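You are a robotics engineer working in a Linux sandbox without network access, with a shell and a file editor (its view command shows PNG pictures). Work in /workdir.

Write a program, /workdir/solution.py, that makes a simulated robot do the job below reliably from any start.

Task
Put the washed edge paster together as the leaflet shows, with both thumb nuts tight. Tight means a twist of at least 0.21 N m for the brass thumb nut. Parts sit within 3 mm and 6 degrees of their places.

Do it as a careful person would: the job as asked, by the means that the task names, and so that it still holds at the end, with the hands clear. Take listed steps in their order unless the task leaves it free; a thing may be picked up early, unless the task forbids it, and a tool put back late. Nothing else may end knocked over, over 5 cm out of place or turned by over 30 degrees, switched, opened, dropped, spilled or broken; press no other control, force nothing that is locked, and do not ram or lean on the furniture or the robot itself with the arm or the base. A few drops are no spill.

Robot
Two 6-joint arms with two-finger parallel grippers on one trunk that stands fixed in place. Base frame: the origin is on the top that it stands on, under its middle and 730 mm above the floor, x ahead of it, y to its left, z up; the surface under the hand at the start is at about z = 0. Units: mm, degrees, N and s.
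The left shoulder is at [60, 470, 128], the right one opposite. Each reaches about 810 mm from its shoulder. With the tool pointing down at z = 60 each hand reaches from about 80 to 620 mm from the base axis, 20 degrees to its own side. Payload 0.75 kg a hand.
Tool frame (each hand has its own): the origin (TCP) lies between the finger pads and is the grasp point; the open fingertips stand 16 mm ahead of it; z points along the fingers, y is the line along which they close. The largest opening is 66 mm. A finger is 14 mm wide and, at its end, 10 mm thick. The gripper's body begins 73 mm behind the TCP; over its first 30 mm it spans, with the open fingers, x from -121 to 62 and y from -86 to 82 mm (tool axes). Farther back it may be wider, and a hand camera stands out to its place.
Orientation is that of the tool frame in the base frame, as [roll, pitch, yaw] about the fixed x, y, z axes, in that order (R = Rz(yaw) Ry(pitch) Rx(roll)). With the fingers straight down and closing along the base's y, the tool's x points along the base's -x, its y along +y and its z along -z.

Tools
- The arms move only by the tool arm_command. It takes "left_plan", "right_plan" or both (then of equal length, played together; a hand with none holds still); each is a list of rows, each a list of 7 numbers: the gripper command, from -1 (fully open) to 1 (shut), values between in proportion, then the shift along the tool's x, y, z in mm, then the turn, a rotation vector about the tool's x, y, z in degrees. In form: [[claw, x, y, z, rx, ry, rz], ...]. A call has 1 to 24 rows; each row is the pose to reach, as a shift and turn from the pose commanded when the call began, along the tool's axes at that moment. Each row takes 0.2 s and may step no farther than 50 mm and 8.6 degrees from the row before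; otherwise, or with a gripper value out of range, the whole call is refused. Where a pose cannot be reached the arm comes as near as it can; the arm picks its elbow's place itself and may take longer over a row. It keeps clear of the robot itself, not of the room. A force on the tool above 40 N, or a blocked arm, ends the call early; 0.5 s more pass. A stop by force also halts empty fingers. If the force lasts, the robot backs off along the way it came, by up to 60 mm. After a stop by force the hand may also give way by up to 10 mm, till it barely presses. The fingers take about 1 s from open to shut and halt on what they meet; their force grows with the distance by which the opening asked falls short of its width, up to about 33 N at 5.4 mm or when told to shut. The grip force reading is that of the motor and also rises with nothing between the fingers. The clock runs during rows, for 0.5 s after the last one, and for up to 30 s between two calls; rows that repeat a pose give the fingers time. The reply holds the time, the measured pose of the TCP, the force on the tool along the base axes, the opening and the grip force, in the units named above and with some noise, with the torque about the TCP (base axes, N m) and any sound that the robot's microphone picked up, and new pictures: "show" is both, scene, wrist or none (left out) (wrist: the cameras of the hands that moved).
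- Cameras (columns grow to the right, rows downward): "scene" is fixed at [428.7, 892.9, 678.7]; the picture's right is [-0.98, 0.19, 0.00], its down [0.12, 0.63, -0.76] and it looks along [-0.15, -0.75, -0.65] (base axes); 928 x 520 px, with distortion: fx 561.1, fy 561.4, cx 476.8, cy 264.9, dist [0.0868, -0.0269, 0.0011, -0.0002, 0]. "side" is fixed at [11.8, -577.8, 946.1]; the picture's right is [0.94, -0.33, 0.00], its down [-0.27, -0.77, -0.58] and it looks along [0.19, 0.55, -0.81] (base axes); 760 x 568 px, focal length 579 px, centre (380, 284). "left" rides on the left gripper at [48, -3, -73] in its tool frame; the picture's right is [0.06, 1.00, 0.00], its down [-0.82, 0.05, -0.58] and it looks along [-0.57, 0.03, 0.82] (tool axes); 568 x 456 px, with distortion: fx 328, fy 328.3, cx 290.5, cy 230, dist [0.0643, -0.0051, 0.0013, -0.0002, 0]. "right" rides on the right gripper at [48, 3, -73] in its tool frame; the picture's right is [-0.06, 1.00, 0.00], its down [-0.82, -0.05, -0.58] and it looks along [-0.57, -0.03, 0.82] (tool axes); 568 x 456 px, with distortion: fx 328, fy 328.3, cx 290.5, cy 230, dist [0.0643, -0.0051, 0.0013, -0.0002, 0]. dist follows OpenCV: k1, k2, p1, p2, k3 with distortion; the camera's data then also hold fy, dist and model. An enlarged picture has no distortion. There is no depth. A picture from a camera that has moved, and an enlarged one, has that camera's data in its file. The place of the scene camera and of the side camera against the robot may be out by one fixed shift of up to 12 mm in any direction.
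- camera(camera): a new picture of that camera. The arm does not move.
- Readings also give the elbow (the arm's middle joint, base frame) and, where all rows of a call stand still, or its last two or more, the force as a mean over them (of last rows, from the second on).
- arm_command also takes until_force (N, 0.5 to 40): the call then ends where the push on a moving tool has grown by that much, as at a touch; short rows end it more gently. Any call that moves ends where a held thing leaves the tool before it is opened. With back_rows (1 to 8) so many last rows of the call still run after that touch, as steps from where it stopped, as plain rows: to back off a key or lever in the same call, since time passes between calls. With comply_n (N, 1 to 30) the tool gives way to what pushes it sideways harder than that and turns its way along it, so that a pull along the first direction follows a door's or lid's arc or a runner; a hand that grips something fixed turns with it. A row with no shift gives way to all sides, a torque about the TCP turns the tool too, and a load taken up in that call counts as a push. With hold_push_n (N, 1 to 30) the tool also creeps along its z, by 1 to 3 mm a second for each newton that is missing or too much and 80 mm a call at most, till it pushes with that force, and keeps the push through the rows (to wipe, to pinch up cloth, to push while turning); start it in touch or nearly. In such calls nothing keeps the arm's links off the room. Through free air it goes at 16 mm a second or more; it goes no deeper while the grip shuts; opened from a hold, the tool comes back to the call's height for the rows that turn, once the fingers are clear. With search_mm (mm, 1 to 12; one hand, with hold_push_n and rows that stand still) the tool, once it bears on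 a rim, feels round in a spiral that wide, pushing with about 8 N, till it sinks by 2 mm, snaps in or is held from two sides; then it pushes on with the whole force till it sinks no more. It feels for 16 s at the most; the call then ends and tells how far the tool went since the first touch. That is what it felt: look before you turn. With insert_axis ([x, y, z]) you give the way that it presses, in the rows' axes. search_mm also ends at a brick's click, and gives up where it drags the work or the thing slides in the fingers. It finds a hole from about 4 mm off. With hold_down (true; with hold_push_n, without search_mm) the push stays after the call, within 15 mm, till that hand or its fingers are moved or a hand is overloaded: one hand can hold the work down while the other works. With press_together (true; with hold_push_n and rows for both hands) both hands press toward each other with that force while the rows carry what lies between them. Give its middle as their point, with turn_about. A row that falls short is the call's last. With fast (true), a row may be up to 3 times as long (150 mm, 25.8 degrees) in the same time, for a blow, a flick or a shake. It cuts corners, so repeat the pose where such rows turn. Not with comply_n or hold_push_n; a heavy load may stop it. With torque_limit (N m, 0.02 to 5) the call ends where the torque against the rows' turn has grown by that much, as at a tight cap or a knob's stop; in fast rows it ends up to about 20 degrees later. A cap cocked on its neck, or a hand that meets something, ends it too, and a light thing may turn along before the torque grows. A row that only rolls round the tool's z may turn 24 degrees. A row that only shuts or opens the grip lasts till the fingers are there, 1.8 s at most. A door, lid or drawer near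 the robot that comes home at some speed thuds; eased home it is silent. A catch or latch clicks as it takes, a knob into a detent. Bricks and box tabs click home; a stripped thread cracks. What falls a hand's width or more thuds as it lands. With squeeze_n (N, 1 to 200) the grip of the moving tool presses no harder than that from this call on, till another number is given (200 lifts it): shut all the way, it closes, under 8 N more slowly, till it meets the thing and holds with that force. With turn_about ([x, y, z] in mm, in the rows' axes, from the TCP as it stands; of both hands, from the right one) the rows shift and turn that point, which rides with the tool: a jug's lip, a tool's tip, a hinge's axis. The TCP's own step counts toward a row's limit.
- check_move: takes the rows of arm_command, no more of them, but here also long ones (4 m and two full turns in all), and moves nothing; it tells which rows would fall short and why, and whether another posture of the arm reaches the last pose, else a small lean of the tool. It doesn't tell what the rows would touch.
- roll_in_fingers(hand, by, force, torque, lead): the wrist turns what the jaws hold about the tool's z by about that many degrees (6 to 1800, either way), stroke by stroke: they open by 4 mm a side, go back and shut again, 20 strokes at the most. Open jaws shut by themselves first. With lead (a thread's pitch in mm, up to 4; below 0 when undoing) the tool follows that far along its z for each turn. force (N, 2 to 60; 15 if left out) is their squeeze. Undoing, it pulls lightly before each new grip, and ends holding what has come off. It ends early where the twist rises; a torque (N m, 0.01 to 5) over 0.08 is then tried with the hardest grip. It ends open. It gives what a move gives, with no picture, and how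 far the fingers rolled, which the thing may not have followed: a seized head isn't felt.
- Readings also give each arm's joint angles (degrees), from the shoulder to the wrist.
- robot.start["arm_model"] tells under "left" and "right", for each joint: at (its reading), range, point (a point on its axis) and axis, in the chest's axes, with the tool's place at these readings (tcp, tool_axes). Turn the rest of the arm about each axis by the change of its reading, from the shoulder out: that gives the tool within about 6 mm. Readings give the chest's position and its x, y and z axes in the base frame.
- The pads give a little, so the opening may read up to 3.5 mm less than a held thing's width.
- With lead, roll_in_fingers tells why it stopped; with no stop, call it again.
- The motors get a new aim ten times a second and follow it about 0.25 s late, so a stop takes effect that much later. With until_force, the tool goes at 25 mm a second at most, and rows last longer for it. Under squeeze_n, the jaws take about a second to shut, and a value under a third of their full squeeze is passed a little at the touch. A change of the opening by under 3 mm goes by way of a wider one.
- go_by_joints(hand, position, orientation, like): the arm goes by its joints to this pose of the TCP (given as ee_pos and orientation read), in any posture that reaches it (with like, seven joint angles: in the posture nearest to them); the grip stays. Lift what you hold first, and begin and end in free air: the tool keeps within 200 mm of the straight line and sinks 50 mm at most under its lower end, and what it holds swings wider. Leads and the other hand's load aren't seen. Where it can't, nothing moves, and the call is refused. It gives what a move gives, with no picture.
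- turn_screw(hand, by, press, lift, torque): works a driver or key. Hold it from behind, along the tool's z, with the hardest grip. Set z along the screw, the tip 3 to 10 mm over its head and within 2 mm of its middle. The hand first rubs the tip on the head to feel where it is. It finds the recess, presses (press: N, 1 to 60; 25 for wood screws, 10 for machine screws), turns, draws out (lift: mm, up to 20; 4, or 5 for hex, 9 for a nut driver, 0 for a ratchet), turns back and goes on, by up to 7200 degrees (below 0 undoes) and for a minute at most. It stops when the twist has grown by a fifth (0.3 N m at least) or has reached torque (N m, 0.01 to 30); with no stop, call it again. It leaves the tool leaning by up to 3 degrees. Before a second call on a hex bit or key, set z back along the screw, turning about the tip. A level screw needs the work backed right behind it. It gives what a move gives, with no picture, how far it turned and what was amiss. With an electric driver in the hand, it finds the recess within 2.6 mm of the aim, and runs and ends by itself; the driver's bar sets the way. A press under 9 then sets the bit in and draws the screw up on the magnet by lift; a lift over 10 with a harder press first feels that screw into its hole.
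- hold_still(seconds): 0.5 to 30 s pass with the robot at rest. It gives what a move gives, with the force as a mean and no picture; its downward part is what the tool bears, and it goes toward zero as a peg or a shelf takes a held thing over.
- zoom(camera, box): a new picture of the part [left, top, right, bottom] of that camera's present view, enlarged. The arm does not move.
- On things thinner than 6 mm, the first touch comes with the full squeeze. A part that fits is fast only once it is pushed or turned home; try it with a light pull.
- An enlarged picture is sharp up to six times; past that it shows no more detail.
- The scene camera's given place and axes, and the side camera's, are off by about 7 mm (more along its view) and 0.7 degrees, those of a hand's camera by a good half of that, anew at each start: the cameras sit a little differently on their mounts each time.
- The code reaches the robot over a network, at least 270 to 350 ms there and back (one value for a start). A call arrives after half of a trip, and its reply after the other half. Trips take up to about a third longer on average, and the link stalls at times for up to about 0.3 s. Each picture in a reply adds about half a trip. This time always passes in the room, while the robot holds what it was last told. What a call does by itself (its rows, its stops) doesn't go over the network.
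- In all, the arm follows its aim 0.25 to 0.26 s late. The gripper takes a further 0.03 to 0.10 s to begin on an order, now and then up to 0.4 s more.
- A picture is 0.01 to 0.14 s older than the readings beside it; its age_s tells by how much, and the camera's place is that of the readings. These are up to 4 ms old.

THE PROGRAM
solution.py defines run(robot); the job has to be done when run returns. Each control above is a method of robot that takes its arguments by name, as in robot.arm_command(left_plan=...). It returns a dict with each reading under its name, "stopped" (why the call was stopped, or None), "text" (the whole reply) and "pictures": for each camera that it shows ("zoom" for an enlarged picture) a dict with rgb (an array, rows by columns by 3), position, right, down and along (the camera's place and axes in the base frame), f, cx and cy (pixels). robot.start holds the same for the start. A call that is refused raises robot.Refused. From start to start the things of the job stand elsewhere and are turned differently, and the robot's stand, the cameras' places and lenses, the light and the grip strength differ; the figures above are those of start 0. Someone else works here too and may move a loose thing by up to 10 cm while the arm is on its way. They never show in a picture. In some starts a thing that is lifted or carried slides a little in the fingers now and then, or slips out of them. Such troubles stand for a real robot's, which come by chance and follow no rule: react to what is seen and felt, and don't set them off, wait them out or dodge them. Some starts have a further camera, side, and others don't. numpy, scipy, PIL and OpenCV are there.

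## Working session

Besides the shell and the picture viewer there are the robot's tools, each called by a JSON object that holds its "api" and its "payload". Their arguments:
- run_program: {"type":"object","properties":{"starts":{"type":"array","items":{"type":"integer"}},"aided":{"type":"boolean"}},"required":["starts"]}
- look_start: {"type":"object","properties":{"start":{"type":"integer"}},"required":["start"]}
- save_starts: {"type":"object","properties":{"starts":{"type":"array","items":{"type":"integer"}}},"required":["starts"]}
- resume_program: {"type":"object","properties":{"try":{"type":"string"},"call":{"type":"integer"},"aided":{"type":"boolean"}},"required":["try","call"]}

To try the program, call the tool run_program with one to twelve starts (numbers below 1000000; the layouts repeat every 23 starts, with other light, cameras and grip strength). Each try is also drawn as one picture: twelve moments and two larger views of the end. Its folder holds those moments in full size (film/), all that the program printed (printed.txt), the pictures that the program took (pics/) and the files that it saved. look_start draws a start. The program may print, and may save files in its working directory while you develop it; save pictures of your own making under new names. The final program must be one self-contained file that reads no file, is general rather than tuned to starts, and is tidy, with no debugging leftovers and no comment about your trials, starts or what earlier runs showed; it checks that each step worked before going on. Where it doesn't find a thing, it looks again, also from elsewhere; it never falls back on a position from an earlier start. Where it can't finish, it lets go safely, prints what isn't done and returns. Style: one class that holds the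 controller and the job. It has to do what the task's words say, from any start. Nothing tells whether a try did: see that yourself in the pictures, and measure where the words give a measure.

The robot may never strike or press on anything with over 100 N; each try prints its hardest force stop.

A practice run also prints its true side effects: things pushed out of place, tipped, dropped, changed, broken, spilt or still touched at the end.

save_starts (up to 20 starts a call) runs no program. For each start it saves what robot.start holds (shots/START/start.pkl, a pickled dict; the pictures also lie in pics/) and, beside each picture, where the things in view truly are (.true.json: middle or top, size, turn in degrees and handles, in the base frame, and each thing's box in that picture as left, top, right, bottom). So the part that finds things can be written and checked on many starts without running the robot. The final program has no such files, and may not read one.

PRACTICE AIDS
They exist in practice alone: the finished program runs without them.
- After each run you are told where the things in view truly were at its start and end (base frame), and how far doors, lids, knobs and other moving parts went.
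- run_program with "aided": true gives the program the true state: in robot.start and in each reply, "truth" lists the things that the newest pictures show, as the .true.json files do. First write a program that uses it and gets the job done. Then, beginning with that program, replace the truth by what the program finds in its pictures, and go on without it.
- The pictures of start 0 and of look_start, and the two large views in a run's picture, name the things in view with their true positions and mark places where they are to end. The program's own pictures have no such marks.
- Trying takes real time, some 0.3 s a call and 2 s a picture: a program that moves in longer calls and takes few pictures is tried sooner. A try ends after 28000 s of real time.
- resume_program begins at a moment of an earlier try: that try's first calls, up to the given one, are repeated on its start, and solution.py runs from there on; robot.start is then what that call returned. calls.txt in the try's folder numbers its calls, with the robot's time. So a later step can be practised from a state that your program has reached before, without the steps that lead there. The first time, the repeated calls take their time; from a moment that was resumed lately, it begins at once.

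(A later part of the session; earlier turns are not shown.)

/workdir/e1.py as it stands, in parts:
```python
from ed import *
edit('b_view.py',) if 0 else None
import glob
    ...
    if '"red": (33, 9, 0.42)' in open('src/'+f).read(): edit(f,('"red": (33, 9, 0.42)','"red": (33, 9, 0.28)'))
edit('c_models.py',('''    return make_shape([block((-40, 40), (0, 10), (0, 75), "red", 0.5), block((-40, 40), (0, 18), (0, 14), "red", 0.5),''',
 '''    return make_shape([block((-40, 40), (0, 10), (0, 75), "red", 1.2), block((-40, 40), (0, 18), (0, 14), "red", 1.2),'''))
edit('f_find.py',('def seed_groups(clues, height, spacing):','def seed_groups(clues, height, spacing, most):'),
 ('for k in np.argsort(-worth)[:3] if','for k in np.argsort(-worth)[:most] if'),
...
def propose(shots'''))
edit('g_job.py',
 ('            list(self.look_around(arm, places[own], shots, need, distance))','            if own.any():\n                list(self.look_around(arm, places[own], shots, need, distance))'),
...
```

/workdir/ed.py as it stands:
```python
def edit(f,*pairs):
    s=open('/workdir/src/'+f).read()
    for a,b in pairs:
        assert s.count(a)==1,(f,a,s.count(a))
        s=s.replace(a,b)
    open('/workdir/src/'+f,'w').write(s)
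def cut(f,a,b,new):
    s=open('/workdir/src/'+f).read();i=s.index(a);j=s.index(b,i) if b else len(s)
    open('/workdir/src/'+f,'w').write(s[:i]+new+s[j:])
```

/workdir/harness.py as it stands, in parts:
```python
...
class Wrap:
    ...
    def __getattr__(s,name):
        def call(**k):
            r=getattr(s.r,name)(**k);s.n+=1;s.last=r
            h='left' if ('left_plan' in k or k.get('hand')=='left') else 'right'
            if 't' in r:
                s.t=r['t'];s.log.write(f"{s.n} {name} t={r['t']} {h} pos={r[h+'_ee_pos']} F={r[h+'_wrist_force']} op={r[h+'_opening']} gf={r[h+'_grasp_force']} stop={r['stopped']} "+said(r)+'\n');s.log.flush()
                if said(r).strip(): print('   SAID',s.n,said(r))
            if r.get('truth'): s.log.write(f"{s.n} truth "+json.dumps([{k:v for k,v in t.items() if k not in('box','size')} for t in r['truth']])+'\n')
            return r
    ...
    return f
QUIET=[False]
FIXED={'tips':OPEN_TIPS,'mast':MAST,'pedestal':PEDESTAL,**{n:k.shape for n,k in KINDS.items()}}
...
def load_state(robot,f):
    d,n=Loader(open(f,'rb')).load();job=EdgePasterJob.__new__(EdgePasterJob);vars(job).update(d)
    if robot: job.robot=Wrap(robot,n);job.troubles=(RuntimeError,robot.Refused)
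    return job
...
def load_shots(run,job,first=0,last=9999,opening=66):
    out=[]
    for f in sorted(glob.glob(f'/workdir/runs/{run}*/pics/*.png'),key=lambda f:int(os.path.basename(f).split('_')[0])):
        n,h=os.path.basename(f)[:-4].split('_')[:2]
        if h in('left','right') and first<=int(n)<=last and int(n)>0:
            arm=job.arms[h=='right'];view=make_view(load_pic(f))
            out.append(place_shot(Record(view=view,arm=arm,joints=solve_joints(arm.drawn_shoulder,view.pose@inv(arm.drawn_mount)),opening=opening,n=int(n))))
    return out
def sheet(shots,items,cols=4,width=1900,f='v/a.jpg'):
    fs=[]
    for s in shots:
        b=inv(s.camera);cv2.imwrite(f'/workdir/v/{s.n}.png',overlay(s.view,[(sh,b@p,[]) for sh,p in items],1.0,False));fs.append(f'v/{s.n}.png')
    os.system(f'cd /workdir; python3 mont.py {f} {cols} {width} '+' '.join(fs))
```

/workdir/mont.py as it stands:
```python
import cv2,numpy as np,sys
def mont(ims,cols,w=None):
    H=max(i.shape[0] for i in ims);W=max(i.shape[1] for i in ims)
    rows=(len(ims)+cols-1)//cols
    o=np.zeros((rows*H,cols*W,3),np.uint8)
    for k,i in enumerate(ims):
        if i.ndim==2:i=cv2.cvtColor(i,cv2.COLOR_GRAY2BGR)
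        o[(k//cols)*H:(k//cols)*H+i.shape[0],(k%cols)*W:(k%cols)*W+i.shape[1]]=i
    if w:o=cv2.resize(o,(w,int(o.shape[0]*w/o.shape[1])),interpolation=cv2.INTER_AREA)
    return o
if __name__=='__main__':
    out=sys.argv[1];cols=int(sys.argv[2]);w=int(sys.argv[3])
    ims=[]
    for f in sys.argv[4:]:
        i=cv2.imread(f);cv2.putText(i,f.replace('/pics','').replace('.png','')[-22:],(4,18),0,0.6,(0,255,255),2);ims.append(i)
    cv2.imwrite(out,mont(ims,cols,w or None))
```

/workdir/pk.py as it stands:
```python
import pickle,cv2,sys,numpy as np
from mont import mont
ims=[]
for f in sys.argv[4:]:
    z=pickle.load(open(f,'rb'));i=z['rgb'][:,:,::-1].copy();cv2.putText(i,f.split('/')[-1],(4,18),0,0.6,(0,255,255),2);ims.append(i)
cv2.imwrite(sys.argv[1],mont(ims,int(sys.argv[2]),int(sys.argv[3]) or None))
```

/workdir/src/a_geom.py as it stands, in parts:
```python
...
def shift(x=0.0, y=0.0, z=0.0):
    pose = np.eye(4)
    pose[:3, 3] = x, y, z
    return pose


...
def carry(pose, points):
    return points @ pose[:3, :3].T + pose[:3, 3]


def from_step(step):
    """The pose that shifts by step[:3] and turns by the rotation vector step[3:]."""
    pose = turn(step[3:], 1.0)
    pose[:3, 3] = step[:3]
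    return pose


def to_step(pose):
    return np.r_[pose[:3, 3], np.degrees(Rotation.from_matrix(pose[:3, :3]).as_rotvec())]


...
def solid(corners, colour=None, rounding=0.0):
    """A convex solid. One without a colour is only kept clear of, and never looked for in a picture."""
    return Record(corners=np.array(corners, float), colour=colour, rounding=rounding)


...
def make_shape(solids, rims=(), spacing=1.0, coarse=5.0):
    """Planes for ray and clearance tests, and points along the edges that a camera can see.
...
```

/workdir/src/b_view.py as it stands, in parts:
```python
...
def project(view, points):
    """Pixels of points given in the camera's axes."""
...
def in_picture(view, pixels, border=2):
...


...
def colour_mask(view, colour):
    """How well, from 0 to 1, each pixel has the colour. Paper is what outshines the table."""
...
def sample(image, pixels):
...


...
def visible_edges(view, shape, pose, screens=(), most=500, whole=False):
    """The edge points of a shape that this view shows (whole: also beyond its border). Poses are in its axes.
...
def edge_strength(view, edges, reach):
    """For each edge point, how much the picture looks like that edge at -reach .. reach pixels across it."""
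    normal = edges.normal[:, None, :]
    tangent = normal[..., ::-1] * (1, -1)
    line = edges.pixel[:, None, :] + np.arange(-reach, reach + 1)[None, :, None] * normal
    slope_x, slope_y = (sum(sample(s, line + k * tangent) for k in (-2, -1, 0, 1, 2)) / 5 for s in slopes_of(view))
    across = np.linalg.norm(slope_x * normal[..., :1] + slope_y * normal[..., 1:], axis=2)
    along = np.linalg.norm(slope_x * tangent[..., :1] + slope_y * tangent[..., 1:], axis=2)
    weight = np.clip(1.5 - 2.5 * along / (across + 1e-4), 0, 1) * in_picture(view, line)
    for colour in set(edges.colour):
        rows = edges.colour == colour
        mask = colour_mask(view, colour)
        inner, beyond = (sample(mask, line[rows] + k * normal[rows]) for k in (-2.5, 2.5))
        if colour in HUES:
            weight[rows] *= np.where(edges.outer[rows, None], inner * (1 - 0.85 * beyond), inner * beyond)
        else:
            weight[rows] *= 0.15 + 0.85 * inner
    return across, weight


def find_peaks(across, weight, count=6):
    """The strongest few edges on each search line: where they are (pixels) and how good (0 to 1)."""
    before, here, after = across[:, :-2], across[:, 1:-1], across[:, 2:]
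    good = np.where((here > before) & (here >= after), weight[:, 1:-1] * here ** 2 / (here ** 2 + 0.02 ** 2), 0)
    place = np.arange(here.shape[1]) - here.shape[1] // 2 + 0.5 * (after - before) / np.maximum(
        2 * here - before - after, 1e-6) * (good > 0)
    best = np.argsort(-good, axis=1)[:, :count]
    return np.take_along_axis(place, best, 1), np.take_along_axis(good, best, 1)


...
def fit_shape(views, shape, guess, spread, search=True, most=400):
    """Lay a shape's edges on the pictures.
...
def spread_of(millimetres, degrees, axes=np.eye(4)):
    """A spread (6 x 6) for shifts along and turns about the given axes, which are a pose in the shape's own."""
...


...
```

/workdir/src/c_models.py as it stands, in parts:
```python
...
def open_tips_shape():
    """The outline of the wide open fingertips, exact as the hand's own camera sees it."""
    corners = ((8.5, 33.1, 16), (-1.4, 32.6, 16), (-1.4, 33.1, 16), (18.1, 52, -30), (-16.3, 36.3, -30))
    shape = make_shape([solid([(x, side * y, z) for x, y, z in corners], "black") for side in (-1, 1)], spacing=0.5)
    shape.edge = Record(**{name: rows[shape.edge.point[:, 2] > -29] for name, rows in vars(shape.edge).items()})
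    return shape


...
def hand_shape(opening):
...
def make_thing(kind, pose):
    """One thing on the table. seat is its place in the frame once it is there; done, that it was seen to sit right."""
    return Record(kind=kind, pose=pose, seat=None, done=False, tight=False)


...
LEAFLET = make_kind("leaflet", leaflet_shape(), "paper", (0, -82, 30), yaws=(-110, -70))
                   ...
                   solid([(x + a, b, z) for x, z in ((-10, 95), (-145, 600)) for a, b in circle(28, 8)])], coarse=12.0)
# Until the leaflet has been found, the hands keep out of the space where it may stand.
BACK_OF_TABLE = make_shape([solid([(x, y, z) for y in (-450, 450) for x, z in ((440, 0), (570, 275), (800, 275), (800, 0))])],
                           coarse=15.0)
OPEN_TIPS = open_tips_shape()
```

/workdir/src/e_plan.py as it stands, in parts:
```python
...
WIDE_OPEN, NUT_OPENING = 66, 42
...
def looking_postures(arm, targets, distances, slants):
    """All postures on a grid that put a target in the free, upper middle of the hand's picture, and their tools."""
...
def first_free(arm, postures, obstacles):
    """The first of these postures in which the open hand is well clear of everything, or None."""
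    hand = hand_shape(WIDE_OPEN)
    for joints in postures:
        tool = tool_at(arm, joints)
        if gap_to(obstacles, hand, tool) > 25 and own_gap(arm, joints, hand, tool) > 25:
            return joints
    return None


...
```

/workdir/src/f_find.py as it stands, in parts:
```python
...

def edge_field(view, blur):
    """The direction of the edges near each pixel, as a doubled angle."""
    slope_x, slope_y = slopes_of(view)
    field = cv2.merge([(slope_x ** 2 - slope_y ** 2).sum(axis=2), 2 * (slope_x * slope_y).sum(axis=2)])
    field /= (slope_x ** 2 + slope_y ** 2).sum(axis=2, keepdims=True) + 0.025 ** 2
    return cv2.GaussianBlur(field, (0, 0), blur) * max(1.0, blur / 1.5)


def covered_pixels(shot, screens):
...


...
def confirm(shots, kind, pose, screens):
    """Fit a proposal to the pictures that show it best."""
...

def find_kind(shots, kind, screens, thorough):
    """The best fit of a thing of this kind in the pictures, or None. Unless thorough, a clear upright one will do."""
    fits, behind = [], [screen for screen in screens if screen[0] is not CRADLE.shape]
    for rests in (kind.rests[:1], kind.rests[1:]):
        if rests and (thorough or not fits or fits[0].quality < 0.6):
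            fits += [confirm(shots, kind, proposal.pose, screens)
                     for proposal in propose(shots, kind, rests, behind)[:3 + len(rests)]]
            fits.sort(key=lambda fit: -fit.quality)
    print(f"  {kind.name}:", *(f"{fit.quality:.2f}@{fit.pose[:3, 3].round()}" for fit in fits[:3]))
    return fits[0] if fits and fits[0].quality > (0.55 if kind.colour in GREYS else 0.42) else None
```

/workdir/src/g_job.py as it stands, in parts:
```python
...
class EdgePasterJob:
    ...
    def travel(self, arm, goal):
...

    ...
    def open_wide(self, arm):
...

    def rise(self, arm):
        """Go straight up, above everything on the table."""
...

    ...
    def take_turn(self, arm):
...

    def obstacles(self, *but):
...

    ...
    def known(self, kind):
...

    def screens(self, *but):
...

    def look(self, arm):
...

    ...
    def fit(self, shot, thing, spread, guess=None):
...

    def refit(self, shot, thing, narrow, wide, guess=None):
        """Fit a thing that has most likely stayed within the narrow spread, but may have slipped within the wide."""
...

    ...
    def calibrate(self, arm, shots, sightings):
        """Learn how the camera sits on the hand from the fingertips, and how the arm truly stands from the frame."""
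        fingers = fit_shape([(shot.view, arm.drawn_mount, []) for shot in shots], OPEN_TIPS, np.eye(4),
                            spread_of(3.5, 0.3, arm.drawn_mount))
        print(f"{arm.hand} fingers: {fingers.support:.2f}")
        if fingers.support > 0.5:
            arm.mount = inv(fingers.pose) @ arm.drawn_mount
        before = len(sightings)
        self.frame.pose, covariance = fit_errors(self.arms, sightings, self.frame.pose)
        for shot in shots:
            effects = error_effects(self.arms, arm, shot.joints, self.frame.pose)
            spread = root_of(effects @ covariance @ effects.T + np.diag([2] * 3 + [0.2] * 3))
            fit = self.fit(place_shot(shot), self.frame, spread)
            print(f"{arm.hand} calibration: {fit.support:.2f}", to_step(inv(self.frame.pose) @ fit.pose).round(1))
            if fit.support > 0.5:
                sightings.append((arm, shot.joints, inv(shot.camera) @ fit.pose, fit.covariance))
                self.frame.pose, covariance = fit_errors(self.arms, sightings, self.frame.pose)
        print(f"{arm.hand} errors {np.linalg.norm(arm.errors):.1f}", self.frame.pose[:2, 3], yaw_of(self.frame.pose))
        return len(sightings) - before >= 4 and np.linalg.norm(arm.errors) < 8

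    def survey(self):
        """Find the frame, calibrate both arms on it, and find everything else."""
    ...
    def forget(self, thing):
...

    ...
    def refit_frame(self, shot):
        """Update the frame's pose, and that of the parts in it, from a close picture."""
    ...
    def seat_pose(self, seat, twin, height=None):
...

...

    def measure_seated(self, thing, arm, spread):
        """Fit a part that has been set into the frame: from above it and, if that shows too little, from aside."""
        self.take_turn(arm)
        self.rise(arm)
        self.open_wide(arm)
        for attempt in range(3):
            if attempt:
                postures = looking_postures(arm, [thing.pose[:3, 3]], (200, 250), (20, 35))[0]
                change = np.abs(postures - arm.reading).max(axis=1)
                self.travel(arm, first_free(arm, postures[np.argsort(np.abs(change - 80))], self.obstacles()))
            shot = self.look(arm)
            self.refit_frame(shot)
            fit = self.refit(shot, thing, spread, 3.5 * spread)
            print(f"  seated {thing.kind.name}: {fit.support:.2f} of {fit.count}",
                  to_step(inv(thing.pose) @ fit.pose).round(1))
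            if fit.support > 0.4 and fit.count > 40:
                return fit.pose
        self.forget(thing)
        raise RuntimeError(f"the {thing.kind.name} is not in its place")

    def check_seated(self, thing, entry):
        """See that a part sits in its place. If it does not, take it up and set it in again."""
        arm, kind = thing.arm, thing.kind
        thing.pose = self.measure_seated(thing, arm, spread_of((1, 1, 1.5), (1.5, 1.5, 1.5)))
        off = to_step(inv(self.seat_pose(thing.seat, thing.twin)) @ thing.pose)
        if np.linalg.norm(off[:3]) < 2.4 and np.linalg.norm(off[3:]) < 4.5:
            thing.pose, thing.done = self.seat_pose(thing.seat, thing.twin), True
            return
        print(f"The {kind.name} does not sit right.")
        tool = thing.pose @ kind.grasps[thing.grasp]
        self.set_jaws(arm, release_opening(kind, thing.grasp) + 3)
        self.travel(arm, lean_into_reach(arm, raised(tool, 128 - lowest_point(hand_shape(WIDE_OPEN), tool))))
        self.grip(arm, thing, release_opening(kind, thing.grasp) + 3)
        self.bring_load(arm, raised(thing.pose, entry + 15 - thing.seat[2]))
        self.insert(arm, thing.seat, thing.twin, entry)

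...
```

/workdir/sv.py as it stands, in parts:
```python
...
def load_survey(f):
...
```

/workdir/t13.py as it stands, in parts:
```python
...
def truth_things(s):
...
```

```bash
cd /workdir; export OMP_NUM_THREADS=1 OPENBLAS_NUM_THREADS=1
python3 - <<'E'
from ed import *
edit('b_view.py',
('''    """For each edge point, how much the picture looks like that edge at -reach .. reach pixels across it."""''',
 '''    """For each edge point, how much the picture looks like that edge at -reach .. reach pixels across it.

    Gives the slope of the plain brightness, which peaks right on an edge, and how good an edge would be there."""'''),
('''    return across, weight


def find_peaks(across, weight, count=6):''','''    return across * np.exp(sample(view.tone, line)[..., 0]), weight * across ** 2 / (across ** 2 + 0.02 ** 2)


def find_peaks(slope, merit, count=6):'''),
('''across[:, :-2], across[:, 1:-1], across[:, 2:]''','''slope[:, :-2], slope[:, 1:-1], slope[:, 2:]'''),
('''weight[:, 1:-1] * here ** 2 / (here ** 2 + 0.02 ** 2), 0)''','''merit[:, 1:-1], 0)'''))
edit('c_models.py',('((8.5, 33.1, 16), (-1.4, 32.6, 16), (-1.4, 33.1, 16),','((8.5, 32.95, 16), (-1.4, 32.45, 16), (-1.4, 32.95, 16),'))
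edit('g_job.py',('''        fingers = fit_shape([(shot.view, arm.drawn_mount, []) for shot in shots], OPEN_TIPS, np.eye(4),
                            spread_of(3.5, 0.3, arm.drawn_mount))
        print(f"{arm.hand} fingers: {fingers.support:.2f}")
        if fingers.support > 0.5:
            arm.mount = inv(fingers.pose) @ arm.drawn_mount
''','''        arm.mount = find_mount([shot.view for shot in shots], arm.drawn_mount)
'''))
edit('f_find.py',('''def edge_field(view, blur):''','''def find_mount(views, drawn):
    """How a camera truly sits on its hand, by where it sees the open fingertips."""
    fits, spread = [], spread_of((3.5, 3.5, 5), 0.3, drawn)
    for across, down, along in itertools.product((0, -6, 6), (0, -6, 6), (0, -9, 9)):
        guess = shift(*drawn[:3, :3] @ (across, down, along))
        fits.append(fit_shape([(view, drawn, []) for view in views], OPEN_TIPS, guess, spread))
        if fits[-1].support > 0.88:
            break
    best = max(fits, key=lambda fit: fit.support)
    print(f"fingers: {best.support:.2f}", to_step(best.pose).round(1))
    return inv(best.pose) @ drawn if best.support > 0.5 else drawn


def edge_field(view, blur):'''))
E
cat > t32.py <<'E'
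exec(open('/workdir/harness.py').read())
import re
for run in ['031_start46','031_start48','031_start51','031_start57']:
    f=sorted(glob.glob(f'runs/{run}/f/state*.pkl'),key=lambda f:int(re.findall(r'state(\d+)',f)[0]))[0];job=load_state(None,f);n=int(re.findall(r'state(\d+)',f)[0])
    shots=load_shots(run,job,0,n)
    for arm in job.arms:
        find_mount([s.view for s in shots if s.arm is arm][:6],arm.drawn_mount)
    if run=='031_start51':
        L=job.known(LEAFLET)[0];ss=[s for s in shots if len(visible_edges(s.view,LEAFLET.shape,inv(s.camera)@L.pose).index)>20]
        sheet(ss[:16],[(LEAFLET.shape,L.pose)],4,1900)
E
python3 t32.py
```

```text
fingers: 0.97 [-2.1 -3.9  1.8  0.   0.1  0.2]
fingers: 0.97 [-2.4 -0.4 -0.7  0.1  0.3 -0.1]
fingers: 0.97 [0.2 1.8 4.  0.1 0.3 0. ]
fingers: 0.97 [ 4.4 -2.3 -4.3 -0.1  0.1  0.3]
fingers: 0.97 [-3.8  3.   6.7  0.  -0.3  0.1]
fingers: 0.95 [  9.2   0.4 -11.2  -0.    0.3   0. ]
fingers: 0.93 [-4.4 -1.5 -1.1  0.2 -0.2 -0.2]
fingers: 0.97 [-3.6 -2.6  5.1 -0.  -0.2  0.3]
```

View /workdir/v/a.jpg

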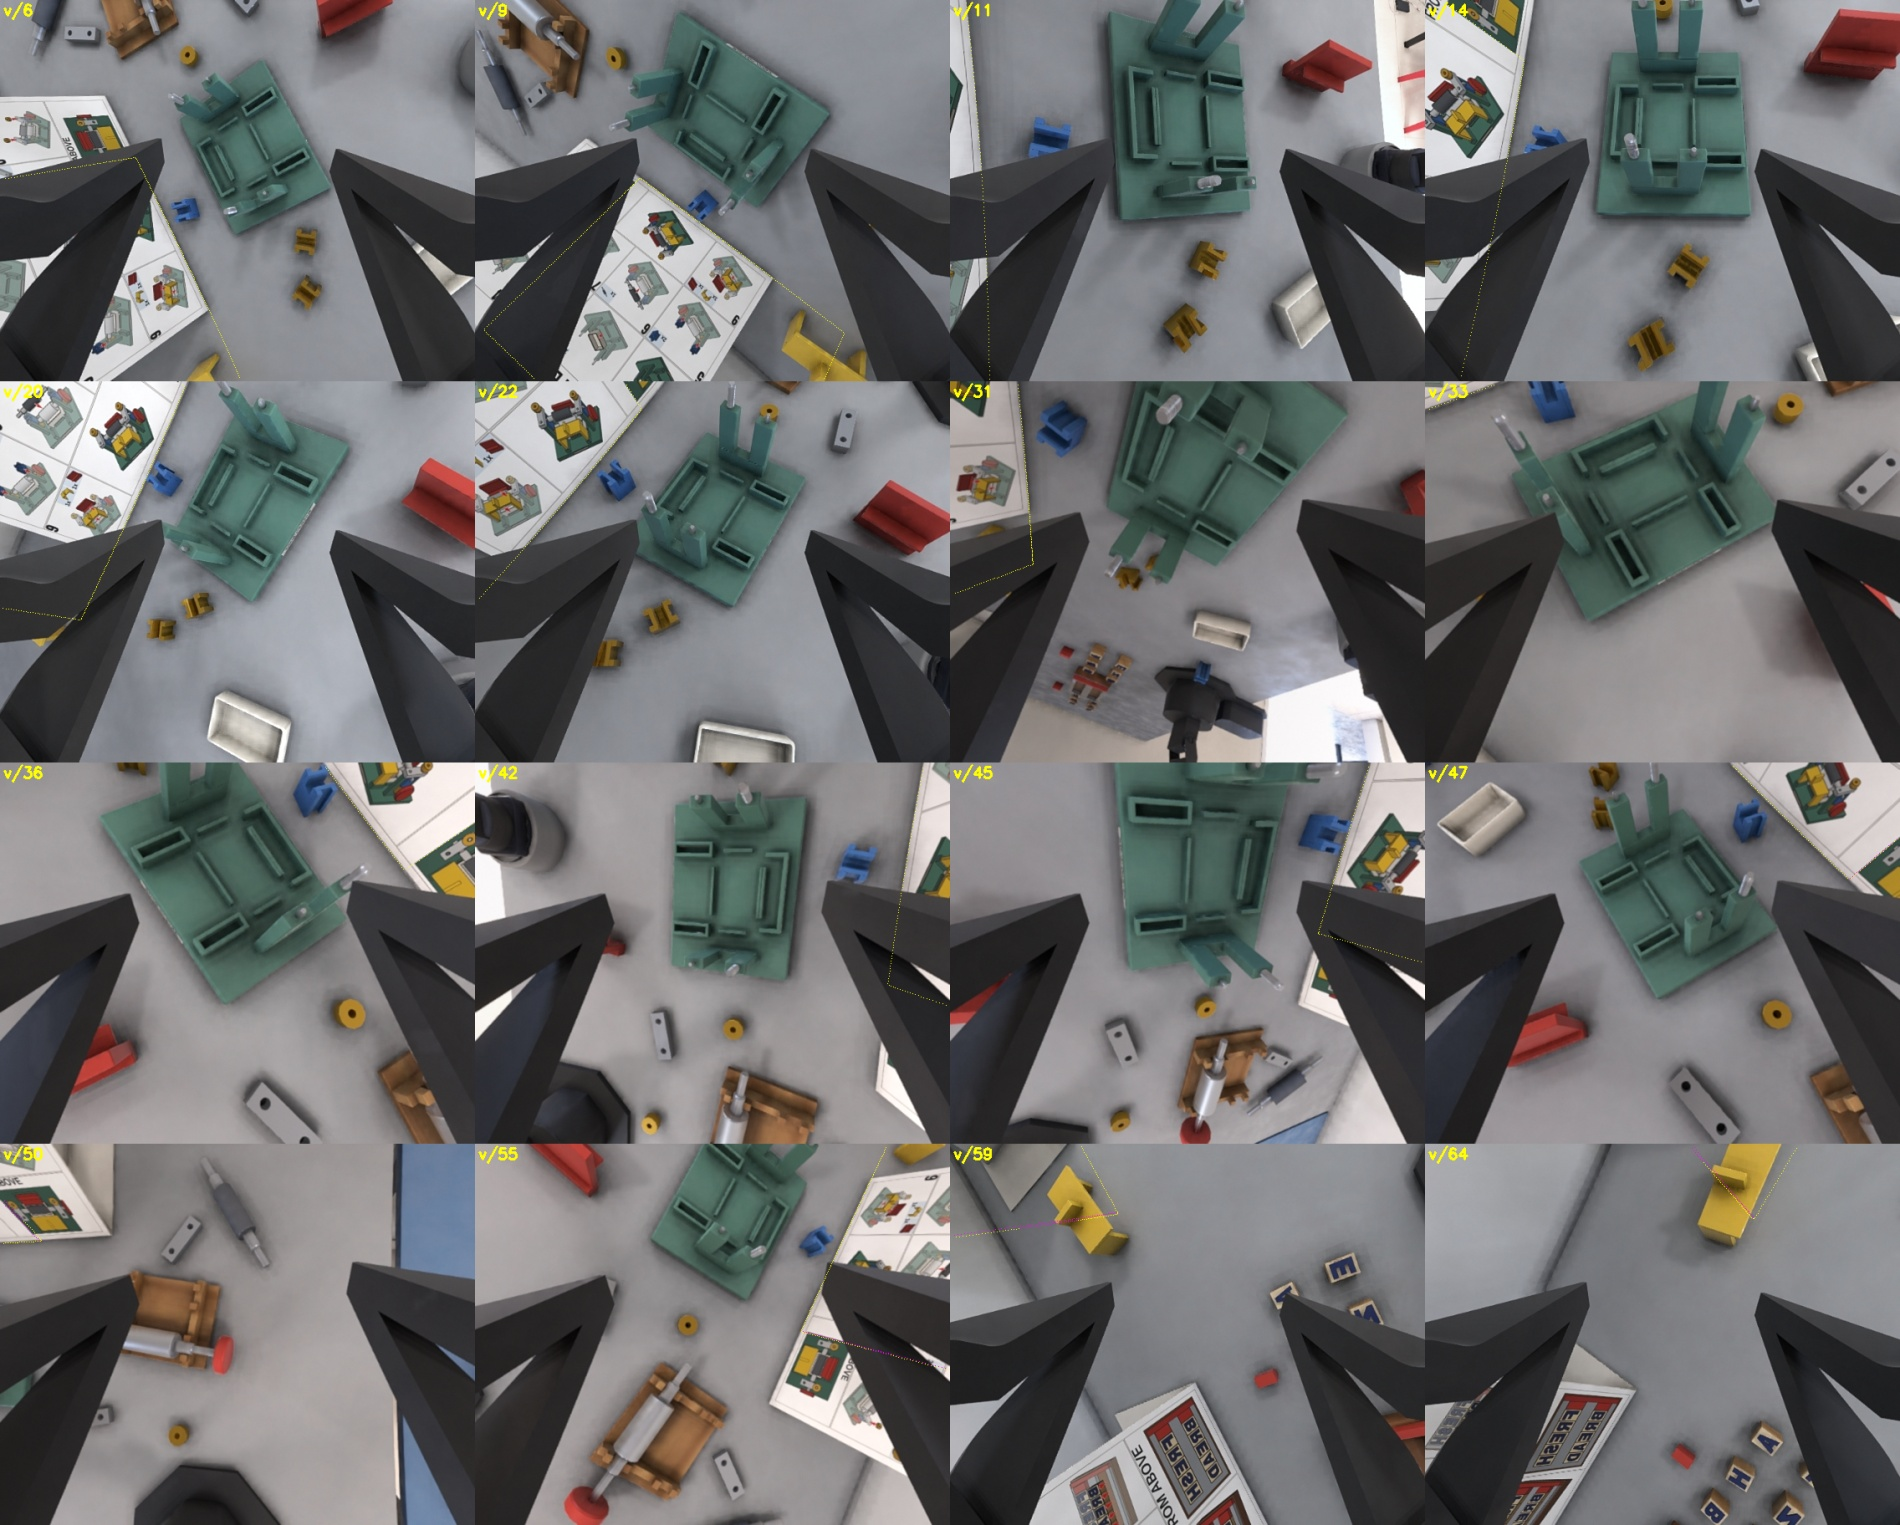

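```bash
cd /workdir; export OMP_NUM_THREADS=1 OPENBLAS_NUM_THREADS=1
python3 - <<'E'
from ed import *
edit('f_find.py',('''def find_kind(shots, kind, screens, thorough):''','''def centre_leaflet(shots, pose, screens):
    """The borders of the leaflet's panels look like its ends. Slide it along its length to where the paper is."""
    along = np.arange(-600, 601, 5.0)
    foot = np.array([[(x, y, z) for x in along] for y, z in ((-94, 7), (-88, 18), (-80, 33))])
    paper, shown = np.zeros((2, len(along)))
    for shot in shots:
        seen = carry(inv(shot.camera) @ pose, foot)
        pixels = project(shot.view, seen)
        free = in_picture(shot.view, pixels) * (seen[..., 2] > 50) * (
            sample(np.uint8(covered_pixels(shot, [shot.fingers] + screens)), pixels) == 0)
        paper += (free * sample(colour_mask(shot.view, "paper"), pixels)).sum(axis=0)
        shown += free.sum(axis=0)
    PROFILE[:] = [paper, shown]
    length = np.ones(int(np.ptp(LEAFLET.shape.corners[:, 0]) / 5) + 1)
    cover = np.convolve((paper - 0.35 * shown) / (shown + 2), length, "same") - np.abs(along) / 1000
    return pose @ shift(along[np.argmax(cover)])


PROFILE = []


def find_kind(shots, kind, screens, thorough):'''),
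('''    print(f"  {kind.name}:", *(f"{fit.quality:.2f}@''','''    if fits and kind is LEAFLET:
        fits = [confirm(shots, kind, centre_leaflet(shots, fits[0].pose, screens), screens)]
    print(f"  {kind.name}:", *(f"{fit.quality:.2f}@'''))
E
cat > t34.py <<'E'
exec(open('/workdir/harness.py').read())
import re
QUIET[0]=True
def first_state(run):
    f=sorted(glob.glob(f'/workdir/runs/{run}/f/state*.pkl'),key=lambda f:int(re.findall(r'state(\d+)',f)[0]))[0]
    return load_state(None,f),int(re.findall(r'state(\d+)',f)[0])
if __name__=='__main__':
  for run in sys.argv[1:]:
    job,n=first_state(run);shots=load_shots(run,job,0,n);lay=int(run.split('start')[1])%23
    t=[t for t in truth_things(lay) if t.kind is LEAFLET]
    old=job.known(LEAFLET);job.things=[job.frame]
    print(run,len(shots),'true',t[0].pose[:2,3] if t else None,'old',old[0].pose[:2,3] if old else None)
    f=find_kind(shots,LEAFLET,job.screens(),True)
    p,s=PROFILE;print(''.join(' ' if b==0 else str(min(9,int(10*a/b))) for a,b in zip(p[::2],s[::2])))
E
python3 t34.py 024_start23 024_start25 024_start26 024_start27 024_start31 > o1.txt 2>&1 & python3 t34.py 024_start33 024_start36 024_start37 025_start47 031_start51 031_start57 > o2.txt 2>&1; wait; cat o1.txt o2.txt; head -c 1500 lay.txt
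```

```text
Traceback (most recent call last):
  File "/workdir/t34.py", line 9, in <module>
    job,n=first_state(run);shots=load_shots(run,job,0,n);lay=int(run.split('start')[1])%23
          ~~~~~~~~~~~^^^^^
  File "/workdir/t34.py", line 5, in first_state
    f=sorted(glob.glob(f'/workdir/runs/{run}/f/state*.pkl'),key=lambda f:int(re.findall(r'state(\d+)',f)[0]))[0]
      ~~~~~~~~~~~~~~~~~~~~~~~~~~~~~~~~~~~~~~~~~~~~~~~~~~~~~~~~~~~~~~~~~~~~~~~~~~~~~~~~~~~~~~~~~~~~~~~~~~~~~~~^^^
IndexError: list index out of range
Traceback (most recent call last):
  File "/workdir/t34.py", line 9, in <module>
    job,n=first_state(run);shots=load_shots(run,job,0,n);lay=int(run.split('start')[1])%23
          ~~~~~~~~~~~^^^^^
  File "/workdir/t34.py", line 5, in first_state
    f=sorted(glob.glob(f'/workdir/runs/{run}/f/state*.pkl'),key=lambda f:int(re.findall(r'state(\d+)',f)[0]))[0]
      ~~~~~~~~~~~~~~~~~~~~~~~~~~~~~~~~~~~~~~~~~~~~~~~~~~~~~~~~~~~~~~~~~~~~~~~~~~~~~~~~~~~~~~~~~~~~~~~~~~~~~~~^^^
IndexError: list index out of range
--- 0 ['scene', 'right', 'left', 'side'] [316.2, 157.0, 269.2] [278.5, -73.5, 268.2] [0.1, -0.2, 128.0] [60.0, 470.0, 0.0] [428.7 892.9 678.7] [  11.8 -577.8  946.1]
   blue bearing [149, 157, 17] [26, 32, 34] 165.0 0 
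   blue bearing [450, 336, 17] [26, 32, 34] 89.0 0 
   brass bearing [66, 139, 12] [26, 32, 24] -67.0 0 
   brass bearing [85, 196, 12] [26, 32, 24] 81.0 0 
   brass thumb nut [316, -430, 9] [28, 28, 17] 77.0 0 
   brass thumb nut [390, -123, 9] [28, 28, 17] -177.0 0 
   edge paster frame [329, 101, 59] [210, 160, 119] 171.0 0 
   grey rubber roller [423, -123, 15] [188, 30, 30] 89.0 9 
   keeper plate [196, -53, 6] [22, 72, 12] 14.0 0 
   keeper plate [455, -298, 6] [22, 72, 12] 29.0 0 
   leaflet [574, 50, 133] [420, 193, 265] -90.0 0 
   red paste wiper [399, 522, 38] [80, 35, 75] -144.0 0 
   roller cradle [304, -255, 18] [150, 124, 36] -99.0 0 
   steel paste roller [268, -259, 34] [208, 52, 52] -99.0 7 
   white paste trough [240, 433, 13] [92, 55, 26] 95.0 0 
   yellow feed table [374, 274, 39] [106, 54, 78] -71.0 0 
--- 1 ['scene', 'right', 'left', 'side'] [307.3, 174.3, 268.9] [279.6, -72.4, 268.5] [-0.1, -0.0, 128.1] [60.0, 470.0, 0.0] [-277.9 1127.4 1314.4] [ -24.9   71.5 1068.9]
   blue bearing [167, 364, 17] [26, 32, 34] -93.0 0 
   blue bearing [404, 167, 17] [26, 32, 34] 2.0 0 
   brass bearing [377, 366, 12] [26, 32, 24] 37.0 0 
   brass bearing [477, 65, 12] [26, 32, 24] -82.0 0 
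   brass thumb nut [218, -108, 9] [28, 28, 17] -156.0 0 
   brass
```

```bash
cd /workdir; export OMP_NUM_THREADS=1 OPENBLAS_NUM_THREADS=1; ls runs/024_start23 runs/025_start47; ls runs/024_start23/f 2>/dev/null| head; grep -n "def " pk.py; cat t25.py | head -30
python3 t34.py 025_start47 025_start48 031_start46 > o1.txt 2>&1 & python3 t34.py  031_start51 031_start57 > o2.txt 2>&1; wait; cat o1.txt o2.txt
```

```text
runs/024_start23:
calls.txt
film.png
jlog.pkl
log.txt
printed.txt
replies.txt
solution.py
survey.pkl

runs/025_start47:
calls.txt
f
film
film.png
log.txt
pics
printed.txt
replies.txt
solution.py
exec(open('/workdir/harness.py').read());QUIET[0]=True
job=load_state(None,'runs/025_start48/f/state52.pkl');shots=load_shots('025_start48',job);print([s.n for s in shots])
for p in propose(shots,LEAFLET,LEAFLET.rests,[])[:5]:print(p.score,p.pose[:3,3],yaw_of(p.pose))
for P in (job.known(LEAFLET)[0].pose,shift(608,-8,0)@turn(Z,-88)):
    f=confirm(shots,LEAFLET,P,job.screens(job.known(LEAFLET)[0]));print(f.quality,f.support,f.outer_support,f.count,f.pose[:3,3])
sheet(shots[:20],[(LEAFLET.shape,f.pose)],5)
025_start47 24 true [624.25   6.  ] old [629.14   5.62]
  leaflet: 0.99@[628.   6.   1.]
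0000000000000000000000000000000000000006996663457999977665335799999943333333369997122233333334444433444443444433443332220
025_start48 15 true [614.25  -7.99] old [605.73 119.84]
  leaflet: 0.98@[609. -11.   1.]
3333333550001200000000000000000000000000000000000000699766455699997666633579999997544444445999912332222223332333333333333
031_start46 17 true [574.25  50.  ] old [576.89  49.65]
  leaflet: 1.00@[577.  50.   0.]
0010000000000000000000000000000000000009997663556989956646215699989933333333379997022223333332111112223333333333233322211
031_start51 34 true None old [595.08  47.39]
  leaflet: 0.99@[597. -83.   1.]
0000000000000000000000000000000000000007997663566999966665336699999943333333399998001111000000000000000001112333333333332
031_start57 15 true [619.25   2.  ] old [614.37   4.3 ]
  leaflet: 0.94@[614.   4.   1.]
0000000000000000000000000000000000000006775553466999966665224699999933333244468888001111222222223334445555554555443331000
```

```bash
cd /workdir; export OMP_NUM_THREADS=1 OPENBLAS_NUM_THREADS=1; 
cat > t35.py <<'E'
exec(open('/workdir/sv.py').read())
for run in sys.argv[1:]:
    lay,shots,arms=load_survey(f'runs/{run}/survey.pkl');lay=int(run.split('start')[1])%23
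    T=truth_things(lay);t=[t for t in T if t.kind is LEAFLET];fr=[t for t in T if t.kind is FRAME][0]
    print(run,len(shots),'true',t[0].pose[:2,3] if t else None)
    f=find_kind(shots,LEAFLET,[(FRAME.shape,fr.pose,.7)],True)
    p,s=PROFILE;print(''.join(' ' if b==0 else str(min(9,int(10*a/b))) for a,b in zip(p[::2],s[::2])))
E
python3 t35.py 024_start23 024_start25 024_start26 024_start27  > o1.txt 2>&1 & python3 t35.py 024_start31 024_start33 024_start36 024_start37 > o2.txt 2>&1; wait; cat o1.txt o2.txt; awk '{print $1,$2,$3}' lay.txt | grep -v '^---' | sed 's/\[.*//' | sort | uniq -c | sort -rn | head -50
```

```text
024_start23 26 true [574.25  50.  ]
  leaflet: 0.99@[574.  50.  -1.]
0000000000000000000000000000000000000006997753456989955555324699999943333322349997000111222222211222333344444444444444332
024_start25 26 true [614.25  -7.99]
  leaflet: 0.97@[615. -11.   0.]
0000000000000000000000000000000000000007997663557999966666335799999963343333369999233333343344443344555444444544444333210
024_start26 26 true None
  leaflet: 0.98@[574. -11.  -0.]
0000000000000000000000000000000000000006997764556999966666336799999943333333379999001111111111111111222233444445555555555
024_start27 26 true None
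  leaflet: 0.95@[561.  10.  -0.]
0000000000000000000000000000000000000004995653467998845566446699999943333333379998000111111222333232323333333323333333334
024_start31 26 true None
  leaflet: 0.99@[ 625. -100.    0.]
0110000000000000000011000000000000000008997663566999977777335699999943433333369998112223333333333344444444444444444433310
024_start33 26 true None
  leaflet: 0.86@[574. -51.   1.]
0000000000000000000000000000000000000006997774567999976676336699999933100000026677245566655555544444343322332222111222211
024_start36 26 true [605.25  66.  ]
  leaflet: 0.99@[605.  67.   1.]
4700000000000000000011112222100000000009997763466999966776447799999933333333379998000000000000000000000112222223333333444
024_start37 26 true [624.25 -50.  ]
  leaflet: 0.99@[625. -50.  -0.]
1111000011111000000000000000001111111007997663556999966666335699999943333333359998122222222211222222222222222233333333321
     46 keeper plate 
     46 brass thumb nut
     46 brass bearing 
     46 blue bearing 
     23 yellow feed table
     23 white paste trough
     23 steel paste roller
     23 red paste wiper
     23 grey rubber roller
     23 edge paster frame
     17 roller cradle 
     14 leaflet 
      8 letter a block
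      5 letter e block
      1 red lock key
      1 letter h block
```

```bash
cd /workdir; export OMP_NUM_THREADS=1 OPENBLAS_NUM_THREADS=1
python3 - <<'E'
from ed import *
edit('f_find.py',('    PROFILE[:] = [paper, shown]\n',''),('PROFILE = []\n\n\n',''))
edit('c_models.py',('''# Until the leaflet has been found, the hands keep out of the space where it may stand.
BACK_OF_TABLE = make_shape([solid([(x, y, z) for y in (-450, 450) for x, z in ((440, 0), (570, 275), (800, 275), (800, 0))])],
                           coarse=15.0)''','''# Where leaflets may stand. The hands never look from there, and keep out of it until the job's own has been found.
BACK_OF_TABLE = make_shape(
    [solid([(x, y, z) for y in (-1000, 1000) for x, z in ((440, 0), (570, 275), (800, 275), (800, 0))])], coarse=25.0)'''),
('done=False, tight=False)','done=False, tight=False, resets=0)'))
edit('e_plan.py',('''    hand = hand_shape(WIDE_OPEN)
    for joints in postures:''','''    hand, obstacles = hand_shape(WIDE_OPEN), obstacles + [(BACK_OF_TABLE, np.eye(4))]
    for joints in postures:'''))
cut('g_job.py','    def measure_seated','        print(f"The {kind.name} does not sit right.")','''    def measure_seated(self, thing, arm, spread, content=lambda pose: True):
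        """Fit a part that has been set into the frame: from above it and then, unless content with that, from aside."""
        self.take_turn(arm)
        self.rise(arm)
        self.open_wide(arm)
        fits = []
        for attempt in range(3):
            if attempt:
                postures = looking_postures(arm, [thing.pose[:3, 3]], (200, 250), (20, 35))[0]
                change = np.abs(postures - arm.reading).max(axis=1)
                self.travel(arm, first_free(arm, postures[np.argsort(np.abs(change - 80))], self.obstacles()))
            shot = self.look(arm)
            self.refit_frame(shot)
            fit = self.refit(shot, thing, spread, 3.5 * spread)
            print(f"  seated {thing.kind.name}: {fit.support:.2f} of {fit.count}",
                  to_step(inv(thing.pose) @ fit.pose).round(1))
            if fit.support > 0.4 and fit.count > 40:
                fits.append(fit)
                steps = [to_step(inv(thing.pose) @ fit.pose) for fit in fits]
                pose = thing.pose @ from_step(np.average(steps, axis=0, weights=[fit.support ** 3 for fit in fits]))
                if content(pose):
                    break
        if not fits:
            self.forget(thing)
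            raise RuntimeError(f"the {thing.kind.name} is not in its place")
        return pose

    def sits_right(self, thing, pose):
        off = inv(self.seat_pose(thing.seat, thing.twin)) @ pose
        way = (self.seat_pose(thing.seat, thing.twin) @ off - self.seat_pose(thing.seat, thing.twin))[:3, 3]
        slack = 1 + 0.3 * thing.resets
        return np.linalg.norm([*way[:2], max(way[2], 0)]) < 2.4 * slack and np.linalg.norm(to_step(off)[3:]) < 4.5 * slack

    def check_seated(self, thing, entry):
        """See that a part sits in its place. If it does not, take it up and set it in again."""
        arm, kind = thing.arm, thing.kind
        thing.pose = self.measure_seated(thing, arm, spread_of((1, 1, 1.5), 1.5), functools.partial(self.sits_right, thing))
        if self.sits_right(thing, thing.pose):
            thing.pose, thing.done = self.seat_pose(thing.seat, thing.twin), True
            return
        thing.resets += 1
''')
edit('g_job.py',('''        off = inv(self.seat_pose(thing.seat, thing.twin)) @ pose
        way = (self.seat_pose(thing.seat, thing.twin) @ off - self.seat_pose(thing.seat, thing.twin))[:3, 3]
        slack = 1 + 0.3 * thing.resets
        return np.linalg.norm([*way[:2], max(way[2], 0)]) < 2.4 * slack and np.linalg.norm(to_step(off)[3:]) < 4.5 * slack
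''','''        place, slack = self.seat_pose(thing.seat, thing.twin), 1 + 0.12 * min(thing.resets, 2)
        x, y, z = (pose - place)[:3, 3]
        return (np.linalg.norm([x, y, max(z, 0)]) < 2.4 * slack
                and np.linalg.norm(to_step(inv(place) @ pose)[3:]) < 4.5 * slack)
'''))
s=open('harness.py').read()
s=s.replace("            r=getattr(s.r,name)(**k);s.n+=1;s.last=r\n","            if s.n>CAP[0]: raise KeyError('cap')\n            r=getattr(s.r,name)(**k);s.n+=1;s.last=r\n").replace("QUIET=[False]","QUIET=[False];CAP=[1050]")
open('harness.py','w').write(s)
E
cat solution.py; python3 t13.py 0 ; (while true; do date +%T | tr '\n' ' '; free -m | sed -n 2p; sleep 60; done > mem.txt 2>&1 &) ; df -h . | tail -1
```

```text
exec(open('/workdir/harness.py').read())
def run(robot): drive(robot)
0 76s tro l1/0, bra l1/0, bra l1/0, ste Rr1/0, ste l1/5, blu l0/0, blu l2/0, rub r6/20, kee l1/0, kee r3/20, thu r1/10[l320 e87], thu r2/30[l320 e49], fee l0/0, wip l1/0
/dev/vda        252G  2.3G   79G   3% /
```

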